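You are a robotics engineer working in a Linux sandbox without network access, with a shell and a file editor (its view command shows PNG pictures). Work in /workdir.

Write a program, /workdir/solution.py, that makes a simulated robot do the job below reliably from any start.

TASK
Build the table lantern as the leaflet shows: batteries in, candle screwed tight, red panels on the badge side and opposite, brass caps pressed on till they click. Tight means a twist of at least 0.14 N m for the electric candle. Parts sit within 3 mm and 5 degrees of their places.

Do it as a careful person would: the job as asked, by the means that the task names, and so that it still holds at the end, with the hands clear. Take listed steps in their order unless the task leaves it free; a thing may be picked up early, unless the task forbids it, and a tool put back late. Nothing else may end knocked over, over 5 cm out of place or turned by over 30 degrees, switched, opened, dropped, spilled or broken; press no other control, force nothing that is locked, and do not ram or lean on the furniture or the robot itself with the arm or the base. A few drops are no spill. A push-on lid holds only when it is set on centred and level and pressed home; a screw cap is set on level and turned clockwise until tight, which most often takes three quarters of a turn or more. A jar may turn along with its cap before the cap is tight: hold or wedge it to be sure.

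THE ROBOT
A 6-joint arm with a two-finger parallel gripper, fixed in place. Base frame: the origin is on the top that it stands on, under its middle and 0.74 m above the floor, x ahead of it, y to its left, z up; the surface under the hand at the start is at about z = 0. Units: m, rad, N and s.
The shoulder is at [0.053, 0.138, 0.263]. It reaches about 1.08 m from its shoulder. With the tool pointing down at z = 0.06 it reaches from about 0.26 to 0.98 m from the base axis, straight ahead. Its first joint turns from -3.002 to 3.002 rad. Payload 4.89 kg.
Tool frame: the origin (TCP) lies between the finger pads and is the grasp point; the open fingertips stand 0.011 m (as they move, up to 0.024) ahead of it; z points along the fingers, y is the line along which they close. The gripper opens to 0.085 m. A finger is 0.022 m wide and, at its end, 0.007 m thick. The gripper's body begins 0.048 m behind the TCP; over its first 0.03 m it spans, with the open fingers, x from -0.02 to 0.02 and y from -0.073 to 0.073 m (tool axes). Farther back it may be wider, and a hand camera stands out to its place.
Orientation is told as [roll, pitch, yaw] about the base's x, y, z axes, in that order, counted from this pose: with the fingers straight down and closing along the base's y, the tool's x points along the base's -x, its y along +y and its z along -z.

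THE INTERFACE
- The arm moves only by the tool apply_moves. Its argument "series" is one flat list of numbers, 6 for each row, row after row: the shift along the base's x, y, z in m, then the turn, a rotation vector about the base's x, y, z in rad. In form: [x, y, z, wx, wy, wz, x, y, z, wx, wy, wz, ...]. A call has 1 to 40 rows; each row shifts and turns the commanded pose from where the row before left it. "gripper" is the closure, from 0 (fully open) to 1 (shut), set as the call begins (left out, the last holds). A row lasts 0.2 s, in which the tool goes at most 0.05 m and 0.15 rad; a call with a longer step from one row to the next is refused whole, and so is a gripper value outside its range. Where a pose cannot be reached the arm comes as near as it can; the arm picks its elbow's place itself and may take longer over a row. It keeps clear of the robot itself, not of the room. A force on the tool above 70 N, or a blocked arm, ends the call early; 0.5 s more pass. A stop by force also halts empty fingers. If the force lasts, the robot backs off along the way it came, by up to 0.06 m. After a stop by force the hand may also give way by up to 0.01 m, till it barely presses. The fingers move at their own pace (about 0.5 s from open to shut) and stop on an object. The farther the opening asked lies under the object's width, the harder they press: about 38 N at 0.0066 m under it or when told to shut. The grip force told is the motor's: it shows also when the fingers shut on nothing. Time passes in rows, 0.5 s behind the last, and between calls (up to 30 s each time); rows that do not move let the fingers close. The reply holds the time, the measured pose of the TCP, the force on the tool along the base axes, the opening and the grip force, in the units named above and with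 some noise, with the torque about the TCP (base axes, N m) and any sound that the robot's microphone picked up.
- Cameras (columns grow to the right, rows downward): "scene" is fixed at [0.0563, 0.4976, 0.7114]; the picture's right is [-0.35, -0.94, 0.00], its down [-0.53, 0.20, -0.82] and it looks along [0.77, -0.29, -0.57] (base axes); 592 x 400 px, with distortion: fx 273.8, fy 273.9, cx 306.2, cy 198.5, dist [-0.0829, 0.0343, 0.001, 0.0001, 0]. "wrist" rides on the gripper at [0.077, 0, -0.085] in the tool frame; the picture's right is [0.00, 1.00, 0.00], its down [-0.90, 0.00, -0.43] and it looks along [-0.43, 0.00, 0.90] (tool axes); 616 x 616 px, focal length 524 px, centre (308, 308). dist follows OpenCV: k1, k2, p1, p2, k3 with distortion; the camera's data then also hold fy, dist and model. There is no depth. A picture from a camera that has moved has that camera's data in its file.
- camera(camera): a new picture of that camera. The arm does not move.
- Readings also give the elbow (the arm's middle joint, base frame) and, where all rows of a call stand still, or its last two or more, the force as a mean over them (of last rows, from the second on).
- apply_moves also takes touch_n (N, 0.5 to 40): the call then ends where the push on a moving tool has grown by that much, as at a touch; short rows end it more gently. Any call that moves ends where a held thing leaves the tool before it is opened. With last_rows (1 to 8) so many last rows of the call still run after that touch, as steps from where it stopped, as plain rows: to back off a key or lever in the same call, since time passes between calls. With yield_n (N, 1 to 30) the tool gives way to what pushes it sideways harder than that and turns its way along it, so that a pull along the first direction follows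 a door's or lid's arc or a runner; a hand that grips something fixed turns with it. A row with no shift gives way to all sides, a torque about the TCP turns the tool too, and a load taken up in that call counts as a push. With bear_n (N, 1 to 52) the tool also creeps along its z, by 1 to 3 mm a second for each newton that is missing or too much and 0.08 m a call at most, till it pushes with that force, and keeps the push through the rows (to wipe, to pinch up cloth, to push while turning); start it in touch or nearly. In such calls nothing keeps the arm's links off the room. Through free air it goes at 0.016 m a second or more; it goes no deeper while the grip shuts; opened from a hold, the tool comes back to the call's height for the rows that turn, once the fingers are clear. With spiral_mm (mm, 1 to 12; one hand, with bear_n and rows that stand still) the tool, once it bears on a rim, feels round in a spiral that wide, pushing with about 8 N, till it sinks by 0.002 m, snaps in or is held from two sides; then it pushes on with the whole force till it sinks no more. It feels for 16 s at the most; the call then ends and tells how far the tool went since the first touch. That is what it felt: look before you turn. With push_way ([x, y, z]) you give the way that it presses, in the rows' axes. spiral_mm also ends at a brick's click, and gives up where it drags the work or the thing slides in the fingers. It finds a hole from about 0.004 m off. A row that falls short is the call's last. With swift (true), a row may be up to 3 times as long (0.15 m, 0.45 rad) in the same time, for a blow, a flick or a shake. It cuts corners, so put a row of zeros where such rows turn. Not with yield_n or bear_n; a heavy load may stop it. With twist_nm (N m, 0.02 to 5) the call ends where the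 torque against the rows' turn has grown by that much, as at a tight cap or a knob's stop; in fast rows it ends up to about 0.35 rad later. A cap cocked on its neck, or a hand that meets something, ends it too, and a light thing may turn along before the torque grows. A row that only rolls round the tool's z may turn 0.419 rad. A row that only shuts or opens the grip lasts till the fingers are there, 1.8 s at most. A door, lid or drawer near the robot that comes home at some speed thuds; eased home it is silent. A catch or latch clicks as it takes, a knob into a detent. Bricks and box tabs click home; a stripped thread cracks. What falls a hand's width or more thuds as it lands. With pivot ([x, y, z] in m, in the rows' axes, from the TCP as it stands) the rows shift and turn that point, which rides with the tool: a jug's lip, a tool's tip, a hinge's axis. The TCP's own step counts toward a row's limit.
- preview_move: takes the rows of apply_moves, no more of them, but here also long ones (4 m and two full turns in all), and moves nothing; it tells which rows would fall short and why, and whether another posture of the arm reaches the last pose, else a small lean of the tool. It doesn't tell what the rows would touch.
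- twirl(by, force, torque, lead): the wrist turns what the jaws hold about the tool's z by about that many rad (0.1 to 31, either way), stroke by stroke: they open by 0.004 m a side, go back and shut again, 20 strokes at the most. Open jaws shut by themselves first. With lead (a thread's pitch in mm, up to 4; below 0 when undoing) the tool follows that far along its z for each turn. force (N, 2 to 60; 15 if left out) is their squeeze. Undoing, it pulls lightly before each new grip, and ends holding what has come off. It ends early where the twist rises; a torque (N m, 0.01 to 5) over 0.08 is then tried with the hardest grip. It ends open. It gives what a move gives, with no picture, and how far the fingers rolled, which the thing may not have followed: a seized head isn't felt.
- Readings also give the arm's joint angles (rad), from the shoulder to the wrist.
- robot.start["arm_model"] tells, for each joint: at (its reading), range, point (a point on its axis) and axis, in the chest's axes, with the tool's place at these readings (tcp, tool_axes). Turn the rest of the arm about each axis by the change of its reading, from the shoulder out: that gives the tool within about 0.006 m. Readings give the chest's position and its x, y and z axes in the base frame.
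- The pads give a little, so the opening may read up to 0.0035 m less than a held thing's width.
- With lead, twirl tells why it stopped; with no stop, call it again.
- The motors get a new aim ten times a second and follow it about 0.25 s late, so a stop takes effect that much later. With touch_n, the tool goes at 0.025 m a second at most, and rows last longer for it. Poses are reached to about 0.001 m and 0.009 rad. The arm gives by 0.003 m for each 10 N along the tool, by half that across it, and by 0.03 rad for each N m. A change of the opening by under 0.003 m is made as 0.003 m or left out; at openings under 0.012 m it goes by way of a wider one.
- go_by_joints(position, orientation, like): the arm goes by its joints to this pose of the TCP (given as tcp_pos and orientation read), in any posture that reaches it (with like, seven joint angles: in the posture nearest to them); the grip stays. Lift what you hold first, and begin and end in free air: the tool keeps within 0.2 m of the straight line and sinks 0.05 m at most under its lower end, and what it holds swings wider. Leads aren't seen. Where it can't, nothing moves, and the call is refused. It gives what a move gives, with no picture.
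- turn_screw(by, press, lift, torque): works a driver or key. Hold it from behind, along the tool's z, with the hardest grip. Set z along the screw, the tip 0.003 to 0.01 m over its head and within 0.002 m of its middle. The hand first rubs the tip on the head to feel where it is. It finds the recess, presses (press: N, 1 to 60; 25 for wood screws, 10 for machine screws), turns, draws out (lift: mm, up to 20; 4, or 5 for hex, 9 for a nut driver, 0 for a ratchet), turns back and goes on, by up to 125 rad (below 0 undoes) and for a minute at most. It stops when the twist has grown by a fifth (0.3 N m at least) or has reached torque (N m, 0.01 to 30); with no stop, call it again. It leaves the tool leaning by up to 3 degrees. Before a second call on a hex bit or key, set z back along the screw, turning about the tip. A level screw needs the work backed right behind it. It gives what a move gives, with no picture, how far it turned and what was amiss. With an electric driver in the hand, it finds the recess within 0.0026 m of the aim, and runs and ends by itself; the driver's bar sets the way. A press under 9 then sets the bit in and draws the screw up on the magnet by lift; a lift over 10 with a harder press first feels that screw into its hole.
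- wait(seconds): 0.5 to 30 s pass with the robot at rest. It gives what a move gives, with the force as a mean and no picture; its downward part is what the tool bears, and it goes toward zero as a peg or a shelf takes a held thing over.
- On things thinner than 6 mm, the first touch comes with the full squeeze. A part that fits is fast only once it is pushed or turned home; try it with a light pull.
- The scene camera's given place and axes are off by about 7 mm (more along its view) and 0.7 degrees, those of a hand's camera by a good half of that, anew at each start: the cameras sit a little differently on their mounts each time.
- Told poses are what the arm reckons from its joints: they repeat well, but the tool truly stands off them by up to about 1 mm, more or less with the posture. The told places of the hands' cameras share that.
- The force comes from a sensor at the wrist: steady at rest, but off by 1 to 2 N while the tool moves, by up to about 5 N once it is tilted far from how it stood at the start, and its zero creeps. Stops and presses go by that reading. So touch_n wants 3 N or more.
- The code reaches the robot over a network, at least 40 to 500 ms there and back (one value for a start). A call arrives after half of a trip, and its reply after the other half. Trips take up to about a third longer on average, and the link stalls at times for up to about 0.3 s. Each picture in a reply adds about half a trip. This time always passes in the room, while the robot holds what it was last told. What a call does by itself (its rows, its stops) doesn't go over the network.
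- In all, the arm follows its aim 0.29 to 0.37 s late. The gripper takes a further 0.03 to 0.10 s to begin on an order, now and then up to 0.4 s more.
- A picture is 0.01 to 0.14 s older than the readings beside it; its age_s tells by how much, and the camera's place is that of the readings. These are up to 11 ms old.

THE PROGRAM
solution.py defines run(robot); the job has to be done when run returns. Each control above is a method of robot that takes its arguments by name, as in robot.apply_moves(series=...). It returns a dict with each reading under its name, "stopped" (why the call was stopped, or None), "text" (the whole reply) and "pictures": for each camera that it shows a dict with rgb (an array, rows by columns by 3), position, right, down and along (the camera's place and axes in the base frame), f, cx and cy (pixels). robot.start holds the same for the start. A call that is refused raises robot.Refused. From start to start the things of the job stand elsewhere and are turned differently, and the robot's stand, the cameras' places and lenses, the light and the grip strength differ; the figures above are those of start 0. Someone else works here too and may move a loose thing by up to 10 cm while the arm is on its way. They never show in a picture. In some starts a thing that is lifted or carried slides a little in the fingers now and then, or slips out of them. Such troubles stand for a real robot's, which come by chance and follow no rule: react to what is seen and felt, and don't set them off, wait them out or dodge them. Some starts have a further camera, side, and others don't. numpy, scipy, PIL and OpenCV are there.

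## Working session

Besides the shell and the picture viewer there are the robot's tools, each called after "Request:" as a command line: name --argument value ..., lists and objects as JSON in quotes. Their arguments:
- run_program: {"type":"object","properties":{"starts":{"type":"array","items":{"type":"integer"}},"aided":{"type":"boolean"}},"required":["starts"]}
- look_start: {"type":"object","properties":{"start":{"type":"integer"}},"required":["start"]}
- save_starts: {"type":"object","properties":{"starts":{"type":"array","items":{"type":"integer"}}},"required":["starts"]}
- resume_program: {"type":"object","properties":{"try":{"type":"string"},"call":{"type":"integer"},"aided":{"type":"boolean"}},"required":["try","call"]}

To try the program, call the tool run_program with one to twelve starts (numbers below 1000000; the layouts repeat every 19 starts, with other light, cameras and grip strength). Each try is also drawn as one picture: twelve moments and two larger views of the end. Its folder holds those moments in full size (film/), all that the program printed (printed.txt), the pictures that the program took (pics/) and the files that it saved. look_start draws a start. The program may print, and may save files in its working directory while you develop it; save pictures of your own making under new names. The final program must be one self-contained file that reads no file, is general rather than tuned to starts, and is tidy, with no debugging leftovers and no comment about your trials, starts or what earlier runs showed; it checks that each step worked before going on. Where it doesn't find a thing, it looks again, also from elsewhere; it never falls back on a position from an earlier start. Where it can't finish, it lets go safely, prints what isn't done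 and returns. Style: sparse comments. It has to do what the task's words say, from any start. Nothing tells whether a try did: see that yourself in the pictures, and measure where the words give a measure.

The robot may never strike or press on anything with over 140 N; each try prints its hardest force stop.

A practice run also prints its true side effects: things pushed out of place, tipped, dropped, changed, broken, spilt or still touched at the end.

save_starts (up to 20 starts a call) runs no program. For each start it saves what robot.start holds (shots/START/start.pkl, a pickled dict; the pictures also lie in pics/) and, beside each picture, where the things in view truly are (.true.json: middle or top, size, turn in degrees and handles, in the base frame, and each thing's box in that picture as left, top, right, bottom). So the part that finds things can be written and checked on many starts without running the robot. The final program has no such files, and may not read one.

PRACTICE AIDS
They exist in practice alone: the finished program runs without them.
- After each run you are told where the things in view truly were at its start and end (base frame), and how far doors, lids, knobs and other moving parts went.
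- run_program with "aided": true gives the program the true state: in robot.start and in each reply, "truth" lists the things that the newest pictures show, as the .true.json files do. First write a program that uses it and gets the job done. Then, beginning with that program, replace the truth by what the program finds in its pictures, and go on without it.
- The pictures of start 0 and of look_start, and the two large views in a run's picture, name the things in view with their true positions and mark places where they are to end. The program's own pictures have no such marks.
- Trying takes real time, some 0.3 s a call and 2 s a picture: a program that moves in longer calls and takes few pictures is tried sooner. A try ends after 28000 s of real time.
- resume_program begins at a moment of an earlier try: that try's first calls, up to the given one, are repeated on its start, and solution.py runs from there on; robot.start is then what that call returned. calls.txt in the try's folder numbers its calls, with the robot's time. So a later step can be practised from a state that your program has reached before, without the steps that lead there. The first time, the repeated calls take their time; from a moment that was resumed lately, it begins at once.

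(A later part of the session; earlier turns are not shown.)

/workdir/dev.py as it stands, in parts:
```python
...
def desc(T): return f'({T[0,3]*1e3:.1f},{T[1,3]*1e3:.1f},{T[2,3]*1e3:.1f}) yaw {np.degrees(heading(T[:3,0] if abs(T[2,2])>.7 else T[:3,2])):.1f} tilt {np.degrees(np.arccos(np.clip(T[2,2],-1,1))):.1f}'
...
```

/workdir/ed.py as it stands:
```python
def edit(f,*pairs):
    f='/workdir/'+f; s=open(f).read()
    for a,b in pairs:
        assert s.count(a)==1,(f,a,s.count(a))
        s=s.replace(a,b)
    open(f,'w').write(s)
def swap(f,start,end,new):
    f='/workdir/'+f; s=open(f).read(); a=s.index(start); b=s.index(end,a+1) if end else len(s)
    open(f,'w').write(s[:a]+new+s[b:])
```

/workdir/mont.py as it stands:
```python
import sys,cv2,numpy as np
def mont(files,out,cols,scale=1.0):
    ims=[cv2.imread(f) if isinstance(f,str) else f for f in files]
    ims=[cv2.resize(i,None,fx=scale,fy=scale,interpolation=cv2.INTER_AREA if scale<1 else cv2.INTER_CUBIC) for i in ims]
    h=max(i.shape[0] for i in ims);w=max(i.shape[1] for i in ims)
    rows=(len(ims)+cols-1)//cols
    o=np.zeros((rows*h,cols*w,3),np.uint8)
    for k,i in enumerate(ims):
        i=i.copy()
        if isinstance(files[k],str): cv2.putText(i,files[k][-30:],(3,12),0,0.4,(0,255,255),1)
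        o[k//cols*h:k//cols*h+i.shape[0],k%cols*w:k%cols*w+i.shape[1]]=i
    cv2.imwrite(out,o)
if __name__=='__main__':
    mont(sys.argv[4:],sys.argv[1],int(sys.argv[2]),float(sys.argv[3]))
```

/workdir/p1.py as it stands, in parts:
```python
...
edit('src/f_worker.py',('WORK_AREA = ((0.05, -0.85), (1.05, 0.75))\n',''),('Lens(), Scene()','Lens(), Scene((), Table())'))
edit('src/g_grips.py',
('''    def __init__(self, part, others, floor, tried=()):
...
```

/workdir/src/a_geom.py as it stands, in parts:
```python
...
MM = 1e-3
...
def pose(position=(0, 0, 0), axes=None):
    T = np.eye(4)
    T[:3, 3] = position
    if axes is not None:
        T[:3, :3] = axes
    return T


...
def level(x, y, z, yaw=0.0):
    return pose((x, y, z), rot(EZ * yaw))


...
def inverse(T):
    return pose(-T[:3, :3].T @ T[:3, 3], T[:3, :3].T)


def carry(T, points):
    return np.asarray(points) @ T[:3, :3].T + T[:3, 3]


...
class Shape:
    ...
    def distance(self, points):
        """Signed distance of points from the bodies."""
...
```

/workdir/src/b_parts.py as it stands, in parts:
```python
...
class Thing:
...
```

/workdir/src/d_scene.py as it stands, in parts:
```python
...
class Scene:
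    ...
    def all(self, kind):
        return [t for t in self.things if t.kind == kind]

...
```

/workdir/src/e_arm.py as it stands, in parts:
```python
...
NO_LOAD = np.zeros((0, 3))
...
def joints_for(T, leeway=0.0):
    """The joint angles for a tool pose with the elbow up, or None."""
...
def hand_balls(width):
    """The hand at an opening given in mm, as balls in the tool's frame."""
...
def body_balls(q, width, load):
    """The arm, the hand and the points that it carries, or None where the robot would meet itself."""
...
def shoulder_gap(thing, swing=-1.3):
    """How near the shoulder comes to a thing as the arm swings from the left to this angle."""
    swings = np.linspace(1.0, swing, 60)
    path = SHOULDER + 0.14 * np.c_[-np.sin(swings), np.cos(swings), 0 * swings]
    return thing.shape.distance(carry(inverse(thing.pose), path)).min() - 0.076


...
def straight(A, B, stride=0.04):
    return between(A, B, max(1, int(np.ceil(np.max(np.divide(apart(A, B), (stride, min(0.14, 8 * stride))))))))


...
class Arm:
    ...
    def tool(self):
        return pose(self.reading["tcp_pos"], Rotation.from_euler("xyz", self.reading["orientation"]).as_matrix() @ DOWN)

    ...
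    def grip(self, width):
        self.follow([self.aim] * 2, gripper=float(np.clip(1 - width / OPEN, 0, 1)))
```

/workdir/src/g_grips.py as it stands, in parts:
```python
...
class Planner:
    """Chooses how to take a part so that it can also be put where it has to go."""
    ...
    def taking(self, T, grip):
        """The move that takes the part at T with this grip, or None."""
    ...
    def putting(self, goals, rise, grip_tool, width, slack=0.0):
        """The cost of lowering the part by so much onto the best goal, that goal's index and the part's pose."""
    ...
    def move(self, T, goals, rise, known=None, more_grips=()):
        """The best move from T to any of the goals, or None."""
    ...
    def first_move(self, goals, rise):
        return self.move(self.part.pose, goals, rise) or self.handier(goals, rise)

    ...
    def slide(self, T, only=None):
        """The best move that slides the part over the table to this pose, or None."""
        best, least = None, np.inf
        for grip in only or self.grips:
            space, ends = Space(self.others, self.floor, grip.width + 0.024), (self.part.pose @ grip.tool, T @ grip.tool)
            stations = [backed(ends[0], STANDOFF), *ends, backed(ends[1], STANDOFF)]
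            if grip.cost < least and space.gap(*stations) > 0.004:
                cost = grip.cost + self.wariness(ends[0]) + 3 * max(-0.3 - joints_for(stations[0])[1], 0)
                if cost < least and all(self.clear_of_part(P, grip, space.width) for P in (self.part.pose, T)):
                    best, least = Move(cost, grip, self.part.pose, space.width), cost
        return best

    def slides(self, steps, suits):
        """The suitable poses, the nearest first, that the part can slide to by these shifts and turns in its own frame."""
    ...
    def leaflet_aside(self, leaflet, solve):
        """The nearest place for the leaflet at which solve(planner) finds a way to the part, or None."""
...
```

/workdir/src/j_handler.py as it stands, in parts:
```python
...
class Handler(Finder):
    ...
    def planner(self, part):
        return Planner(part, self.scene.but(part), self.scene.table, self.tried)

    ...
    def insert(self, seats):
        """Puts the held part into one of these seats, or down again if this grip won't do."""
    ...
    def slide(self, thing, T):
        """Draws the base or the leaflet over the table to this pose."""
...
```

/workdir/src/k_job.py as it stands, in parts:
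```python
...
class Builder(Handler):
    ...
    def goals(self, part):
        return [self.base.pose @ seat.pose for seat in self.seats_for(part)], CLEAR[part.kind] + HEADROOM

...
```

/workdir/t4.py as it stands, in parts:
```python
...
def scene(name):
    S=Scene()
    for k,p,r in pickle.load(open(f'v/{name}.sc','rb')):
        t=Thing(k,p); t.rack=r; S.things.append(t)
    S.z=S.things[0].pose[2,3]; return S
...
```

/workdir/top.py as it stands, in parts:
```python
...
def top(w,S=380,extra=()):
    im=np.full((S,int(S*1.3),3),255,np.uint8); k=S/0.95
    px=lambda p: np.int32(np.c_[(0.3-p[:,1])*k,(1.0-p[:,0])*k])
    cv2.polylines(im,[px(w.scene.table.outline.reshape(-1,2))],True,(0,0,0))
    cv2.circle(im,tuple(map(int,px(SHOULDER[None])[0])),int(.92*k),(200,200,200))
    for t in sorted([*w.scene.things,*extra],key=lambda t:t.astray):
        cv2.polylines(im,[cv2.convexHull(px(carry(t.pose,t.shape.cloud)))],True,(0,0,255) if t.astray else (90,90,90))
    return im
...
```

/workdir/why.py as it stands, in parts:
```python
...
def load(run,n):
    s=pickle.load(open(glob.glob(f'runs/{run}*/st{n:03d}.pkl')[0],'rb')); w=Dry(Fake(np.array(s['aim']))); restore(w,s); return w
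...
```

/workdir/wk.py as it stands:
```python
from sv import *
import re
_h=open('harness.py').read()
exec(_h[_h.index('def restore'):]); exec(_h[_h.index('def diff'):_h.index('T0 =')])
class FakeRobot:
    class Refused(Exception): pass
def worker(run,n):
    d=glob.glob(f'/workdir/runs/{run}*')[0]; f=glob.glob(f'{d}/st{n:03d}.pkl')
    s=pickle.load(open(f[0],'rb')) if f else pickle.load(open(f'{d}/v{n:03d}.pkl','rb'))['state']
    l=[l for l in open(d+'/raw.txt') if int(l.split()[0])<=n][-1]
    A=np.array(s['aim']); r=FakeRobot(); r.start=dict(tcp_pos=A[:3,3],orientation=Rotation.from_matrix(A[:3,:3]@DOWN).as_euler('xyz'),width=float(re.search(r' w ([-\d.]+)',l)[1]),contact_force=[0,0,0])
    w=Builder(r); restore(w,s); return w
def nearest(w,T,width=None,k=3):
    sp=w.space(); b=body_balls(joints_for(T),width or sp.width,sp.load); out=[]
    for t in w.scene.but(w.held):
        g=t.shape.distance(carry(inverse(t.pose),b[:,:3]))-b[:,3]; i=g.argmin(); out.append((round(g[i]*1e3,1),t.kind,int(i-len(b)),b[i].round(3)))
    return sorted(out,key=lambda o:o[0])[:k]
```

Request:
run_program --starts '[137,138,139,140,141,142]' --aided true

```text
start 137: the program ran to its end; ended at 1154 s after 492 calls; force stops 0; side effects: none; picture: runs/045_start137/film.png
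truly, at the start (base frame, m): lantern base middle [0.826, -0.351, 0.048], turned -171.0 degrees; lantern battery middle [0.561, -0.338, 0.045], turned 63.0 degrees; lantern battery middle [0.786, -0.14, 0.045], turned 116.0 degrees; grooved post middle [0.59, -0.148, 0.122], turned 90.0 degrees; grooved post middle [0.59, -0.092, 0.122], turned 180.0 degrees; grooved post middle [0.59, -0.038, 0.122], turned 90.0 degrees; grooved post middle [0.59, 0.017, 0.122], turned 0.0 degrees; red paper panel middle [0.63, -0.665, 0.08], turned 180.0 degrees; lattice strip middle [0.795, -0.662, 0.043], turned 180.0 degrees; blue paper panel middle [0.63, -0.61, 0.08], turned -180.0 degrees; lattice strip middle [0.795, -0.607, 0.043], turned 180.0 degrees; red paper panel middle [0.63, -0.555, 0.08], turned 180.0 degrees; lattice strip middle [0.795, -0.552, 0.043], turned 180.0 degrees; blue paper panel middle [0.63, -0.495, 0.08], turned -180.0 degrees; lattice strip middle [0.795, -0.497, 0.043], turned 180.0 degrees; lantern top frame middle [0.782, 0.033, 0.045], turned 77.0 degrees
truly, at the end (base frame, m): lantern base middle [0.826, -0.351, 0.048], turned -171.0 degrees; grooved post middle [0.874, -0.285, 0.131], turned -170.0 degrees; grooved post middle [0.778, -0.417, 0.131], turned 9.0 degrees; grooved post middle [0.759, -0.302, 0.131], turned -81.0 degrees; grooved post middle [0.892, -0.399, 0.131], turned 99.0 degrees; red paper panel middle [0.836, -0.408, 0.111], turned -171.0 degrees; blue paper panel middle [0.769, -0.36, 0.111], turned -81.0 degrees; lattice strip middle [0.768, -0.36, 0.186], turned -81.0 degrees; red paper panel middle [0.817, -0.294, 0.111], turned -171.0 degrees; lattice strip middle [0.883, -0.342, 0.186], turned 99.0 degrees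; blue paper panel middle [0.883, -0.342, 0.111], turned -81.0 degrees; lattice strip middle [0.835, -0.408, 0.186], turned -171.0 degrees; lantern top frame middle [0.826, -0.351, 0.23], turned 9.0 degrees; electric candle middle [0.826, -0.351, 0.103], turned 94.0 degrees; corner cap middle [0.874, -0.284, 0.228], turned 115.0 degrees; corner cap middle [0.893, -0.399, 0.228], turned -168.0 degrees
the lantern is built

start 138: the program ran to its end; ended at 1157 s after 521 calls; force stops 0; side effects: none; picture: runs/045_start138/film.png
truly, at the start (base frame, m): lantern base middle [0.613, -0.31, 0.048], turned -173.0 degrees; lantern battery middle [0.796, -0.224, 0.045], turned 29.0 degrees; lantern battery middle [0.878, -0.162, 0.045], turned 173.0 degrees; grooved post middle [0.59, -0.148, 0.122], turned 90.0 degrees; grooved post middle [0.59, -0.092, 0.122], turned 180.0 degrees; grooved post middle [0.59, -0.038, 0.122], turned 90.0 degrees; grooved post middle [0.59, 0.017, 0.122], turned 0.0 degrees; red paper panel middle [0.63, -0.665, 0.08], turned 180.0 degrees; lattice strip middle [0.795, -0.662, 0.043], turned 180.0 degrees; blue paper panel middle [0.63, -0.61, 0.08], turned -180.0 degrees; lattice strip middle [0.795, -0.607, 0.043], turned 180.0 degrees; red paper panel middle [0.63, -0.555, 0.08], turned 180.0 degrees; lattice strip middle [0.795, -0.552, 0.043], turned 180.0 degrees; blue paper panel middle [0.63, -0.495, 0.08], turned -180.0 degrees; lattice strip middle [0.795, -0.497, 0.043], turned 180.0 degrees; lantern top frame middle [0.79, 0.117, 0.045], turned -105.0 degrees
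truly, at the end (base frame, m): lantern base middle [0.613, -0.309, 0.048], turned -173.0 degrees; lantern battery middle [0.605, -0.311, 0.081], turned -144.0 degrees; lantern battery middle [0.621, -0.308, 0.081], turned 0.0 degrees; grooved post middle [0.678, -0.36, 0.131], turned 97.0 degrees; grooved post middle [0.663, -0.245, 0.131], turned -173.0 degrees; grooved post middle [0.563, -0.374, 0.131], turned 7.0 degrees; grooved post middle [0.548, -0.259, 0.131], turned -83.0 degrees; red paper panel middle [0.621, -0.367, 0.111], turned 7.0 degrees; lattice strip middle [0.556, -0.317, 0.186], turned -82.0 degrees; blue paper panel middle [0.671, -0.302, 0.111], turned 97.0 degrees; lattice strip middle [0.671, -0.302, 0.186], turned 97.0 degrees; red paper panel middle [0.606, -0.252, 0.111], turned -173.0 degrees; lattice strip middle [0.62, -0.367, 0.186], turned 7.0 degrees; blue paper panel middle [0.555, -0.317, 0.111], turned -83.0 degrees; lattice strip middle [0.606, -0.252, 0.186], turned -173.0 degrees; lantern top frame middle [0.614, -0.31, 0.23], turned -173.0 degrees
setback: stopped in row 5: the held thing left the tool; the commanded pose is now the measured one
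setback: the cap slipped out of the fingers
setback: stopped in row 5: the held thing left the tool; the commanded pose is now the measured one
setback: the cap slipped out of the fingers
setback: stopped in row 6: the held thing left the tool; the commanded pose is now the measured one
setback: the cap slipped out of the fingers
the lantern is built

start 139: the program ran to its end; ended at 1285 s after 517 calls; force stops 0; side effects: none; picture: runs/045_start139/film.png
truly, at the start (base frame, m): lantern base middle [0.736, -0.372, 0.048], turned 68.0 degrees; lantern battery middle [0.892, -0.364, 0.045], turned 2.0 degrees; lantern battery middle [0.886, -0.276, 0.045], turned -49.0 degrees; grooved post middle [0.59, -0.198, 0.122], turned 90.0 degrees; grooved post middle [0.59, -0.142, 0.122], turned 180.0 degrees; grooved post middle [0.59, -0.088, 0.122], turned 90.0 degrees; grooved post middle [0.59, -0.033, 0.122], turned 0.0 degrees; red paper panel middle [0.63, -0.715, 0.08], turned 180.0 degrees; lattice strip middle [0.795, -0.712, 0.043], turned 180.0 degrees; blue paper panel middle [0.63, -0.66, 0.08], turned -180.0 degrees; lattice strip middle [0.795, -0.657, 0.043], turned 180.0 degrees; red paper panel middle [0.63, -0.605, 0.08], turned 180.0 degrees; lattice strip middle [0.795, -0.602, 0.043], turned 180.0 degrees; blue paper panel middle [0.63, -0.545, 0.08], turned -180.0 degrees; lattice strip middle [0.795, -0.547, 0.043], turned 180.0 degrees; lantern top frame middle [0.798, -0.008, 0.045], turned 170.0 degrees
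truly, at the end (base frame, m): lantern base middle [0.736, -0.372, 0.048], turned 68.0 degrees; grooved post middle [0.768, -0.448, 0.131], turned 68.0 degrees; grooved post middle [0.811, -0.34, 0.131], turned 158.0 degrees; grooved post middle [0.704, -0.297, 0.131], turned -112.0 degrees; grooved post middle [0.66, -0.405, 0.131], turned -22.0 degrees; red paper panel middle [0.79, -0.394, 0.111], turned 68.0 degrees; lattice strip middle [0.682, -0.351, 0.186], turned -112.0 degrees; blue paper panel middle [0.715, -0.426, 0.111], turned -22.0 degrees; lattice strip middle [0.758, -0.318, 0.186], turned 158.0 degrees; red paper panel middle [0.682, -0.351, 0.111], turned -112.0 degrees; lattice strip middle [0.79, -0.394, 0.186], turned 68.0 degrees; blue paper panel middle [0.758, -0.318, 0.111], turned -22.0 degrees; lantern top frame middle [0.736, -0.373, 0.23], turned 68.0 degrees; electric candle middle [0.736, -0.372, 0.103], turned 116.0 degrees; corner cap middle [0.811, -0.34, 0.228], turned -157.0 degrees; corner cap middle [0.66, -0.405, 0.228], turned -126.0 degrees
setback: the fingers missed the cap
the lantern is built

start 140: the program ran to its end; ended at 1127 s after 458 calls; force stops 0; side effects: none; picture: runs/045_start140/film.png
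truly, at the start (base frame, m): lantern base middle [0.764, -0.286, 0.048], turned 29.0 degrees; lantern battery middle [0.754, -0.09, 0.045], turned 65.0 degrees; lantern battery middle [0.494, -0.119, 0.045], turned -62.0 degrees; grooved post middle [0.59, -0.148, 0.122], turned 90.0 degrees; grooved post middle [0.59, -0.092, 0.122], turned 180.0 degrees; grooved post middle [0.59, -0.038, 0.122], turned 90.0 degrees; grooved post middle [0.59, 0.017, 0.122], turned 0.0 degrees; red paper panel middle [0.63, -0.665, 0.08], turned 180.0 degrees; lattice strip middle [0.795, -0.663, 0.043], turned 180.0 degrees; blue paper panel middle [0.63, -0.61, 0.08], turned -180.0 degrees; lattice strip middle [0.795, -0.608, 0.043], turned 180.0 degrees; red paper panel middle [0.63, -0.555, 0.08], turned 180.0 degrees; lattice strip middle [0.795, -0.553, 0.043], turned 180.0 degrees; blue paper panel middle [0.63, -0.495, 0.08], turned -180.0 degrees; lattice strip middle [0.795, -0.498, 0.043], turned 180.0 degrees; lantern top frame middle [0.774, 0.05, 0.045], turned 78.0 degrees
truly, at the end (base frame, m): lantern base middle [0.762, -0.286, 0.048], turned 29.0 degrees; grooved post middle [0.842, -0.308, 0.131], turned 119.0 degrees; grooved post middle [0.74, -0.365, 0.131], turned 29.0 degrees; grooved post middle [0.785, -0.207, 0.131], turned -151.0 degrees; grooved post middle [0.684, -0.263, 0.131], turned -60.0 degrees; red paper panel middle [0.791, -0.336, 0.111], turned 29.0 degrees; lattice strip middle [0.735, -0.234, 0.186], turned -151.0 degrees; blue paper panel middle [0.813, -0.257, 0.111], turned 119.0 degrees; lattice strip middle [0.791, -0.336, 0.186], turned 29.0 degrees; red paper panel middle [0.735, -0.235, 0.111], turned -151.0 degrees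; lattice strip middle [0.813, -0.257, 0.186], turned 119.0 degrees; blue paper panel middle [0.712, -0.314, 0.111], turned -61.0 degrees; lattice strip middle [0.712, -0.314, 0.186], turned -61.0 degrees; lantern top frame middle [0.762, -0.285, 0.23], turned 29.0 degrees; electric candle middle [0.762, -0.286, 0.103], turned -96.0 degrees; corner cap middle [0.842, -0.308, 0.228], turned -151.0 degrees
the lantern is built

start 141: the program ran to its end; ended at 1197 s after 502 calls; force stops 0; side effects: none; picture: runs/045_start141/film.png
truly, at the start (base frame, m): lantern base middle [0.683, -0.299, 0.048], turned 142.0 degrees; lantern battery middle [0.844, -0.232, 0.045], turned -56.0 degrees; lantern battery middle [0.881, -0.187, 0.045], turned 140.0 degrees; grooved post middle [0.59, -0.148, 0.122], turned 90.0 degrees; grooved post middle [0.59, -0.092, 0.122], turned 180.0 degrees; grooved post middle [0.59, -0.038, 0.122], turned 90.0 degrees; grooved post middle [0.59, 0.017, 0.122], turned 0.0 degrees; red paper panel middle [0.63, -0.665, 0.08], turned -180.0 degrees; lattice strip middle [0.795, -0.663, 0.043], turned -180.0 degrees; blue paper panel middle [0.63, -0.61, 0.08], turned -180.0 degrees; lattice strip middle [0.795, -0.608, 0.043], turned -180.0 degrees; red paper panel middle [0.63, -0.555, 0.08], turned -180.0 degrees; lattice strip middle [0.795, -0.553, 0.043], turned -180.0 degrees; blue paper panel middle [0.63, -0.495, 0.08], turned -180.0 degrees; lattice strip middle [0.795, -0.498, 0.043], turned -180.0 degrees; lantern top frame middle [0.744, 0.11, 0.045], turned -12.0 degrees
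truly, at the end (base frame, m): lantern base middle [0.682, -0.298, 0.048], turned 142.0 degrees; grooved post middle [0.763, -0.287, 0.131], turned 142.0 degrees; grooved post middle [0.692, -0.379, 0.131], turned 52.0 degrees; grooved post middle [0.672, -0.216, 0.131], turned -128.0 degrees; grooved post middle [0.6, -0.308, 0.131], turned -38.0 degrees; red paper panel middle [0.718, -0.252, 0.111], turned -38.0 degrees; lattice strip middle [0.636, -0.261, 0.186], turned -128.0 degrees; blue paper panel middle [0.727, -0.333, 0.111], turned 52.0 degrees; lattice strip middle [0.727, -0.333, 0.186], turned 52.0 degrees; red paper panel middle [0.647, -0.344, 0.111], turned -38.0 degrees; lattice strip middle [0.717, -0.252, 0.186], turned -38.0 degrees; blue paper panel middle [0.636, -0.262, 0.111], turned -128.0 degrees; lattice strip middle [0.646, -0.344, 0.186], turned -38.0 degrees; lantern top frame middle [0.682, -0.297, 0.23], turned -38.0 degrees; electric candle middle [0.682, -0.298, 0.103], turned -104.0 degrees; corner cap middle [0.692, -0.379, 0.228], turned 172.0 degrees
setback: the cap has shifted
setback: the fingers missed the cap
the lantern is built

start 142: the program ran to its end; ended at 942 s after 344 calls; force stops 0; side effects: none; picture: runs/045_start142/film.png
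truly, at the start (base frame, m): lantern base middle [0.664, -0.369, 0.048], turned -115.0 degrees; lantern battery middle [0.821, -0.441, 0.045], turned -14.0 degrees; lantern battery middle [0.8, 0.044, 0.045], turned -24.0 degrees; grooved post middle [0.54, -0.148, 0.122], turned 90.0 degrees; grooved post middle [0.54, -0.092, 0.122], turned 180.0 degrees; grooved post middle [0.54, -0.038, 0.122], turned 90.0 degrees; grooved post middle [0.54, 0.017, 0.122], turned 0.0 degrees; red paper panel middle [0.58, -0.665, 0.08], turned 180.0 degrees; lattice strip middle [0.745, -0.662, 0.043], turned 180.0 degrees; blue paper panel middle [0.58, -0.61, 0.08], turned -180.0 degrees; lattice strip middle [0.745, -0.607, 0.043], turned 180.0 degrees; red paper panel middle [0.58, -0.555, 0.08], turned 180.0 degrees; lattice strip middle [0.745, -0.552, 0.043], turned 180.0 degrees; blue paper panel middle [0.58, -0.495, 0.08], turned -180.0 degrees; lattice strip middle [0.745, -0.497, 0.043], turned 180.0 degrees; lantern top frame middle [0.673, 0.035, 0.045], turned 81.0 degrees
truly, at the end (base frame, m): lantern base middle [0.664, -0.369, 0.048], turned -115.0 degrees; lantern battery middle [0.66, -0.376, 0.08], turned 110.0 degrees; lantern battery middle [0.668, -0.361, 0.081], turned -138.0 degrees; grooved post middle [0.691, -0.446, 0.131], turned 65.0 degrees; grooved post middle [0.741, -0.341, 0.131], turned 155.0 degrees; grooved post middle [0.586, -0.397, 0.131], turned -25.0 degrees; grooved post middle [0.636, -0.291, 0.131], turned -115.0 degrees; red paper panel middle [0.716, -0.393, 0.111], turned 65.0 degrees; lattice strip middle [0.745, -0.662, 0.043], turned 180.0 degrees; blue paper panel middle [0.639, -0.421, 0.111], turned -25.0 degrees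; lattice strip middle [0.716, -0.394, 0.186], turned 65.0 degrees; red paper panel middle [0.611, -0.345, 0.111], turned -115.0 degrees; lattice strip middle [0.639, -0.421, 0.186], turned -25.0 degrees; blue paper panel middle [0.689, -0.316, 0.111], turned -25.0 degrees; lattice strip middle [0.689, -0.316, 0.186], turned -25.0 degrees; lantern top frame middle [0.673, 0.035, 0.045], turned 81.0 degrees
setback: the leaflet met something
setback: no strip can be reached
setback: no strip can be reached
setback: no strip can be reached
setback: no strip can be reached
setback: no strip can be reached
setback: no strip can be reached
```

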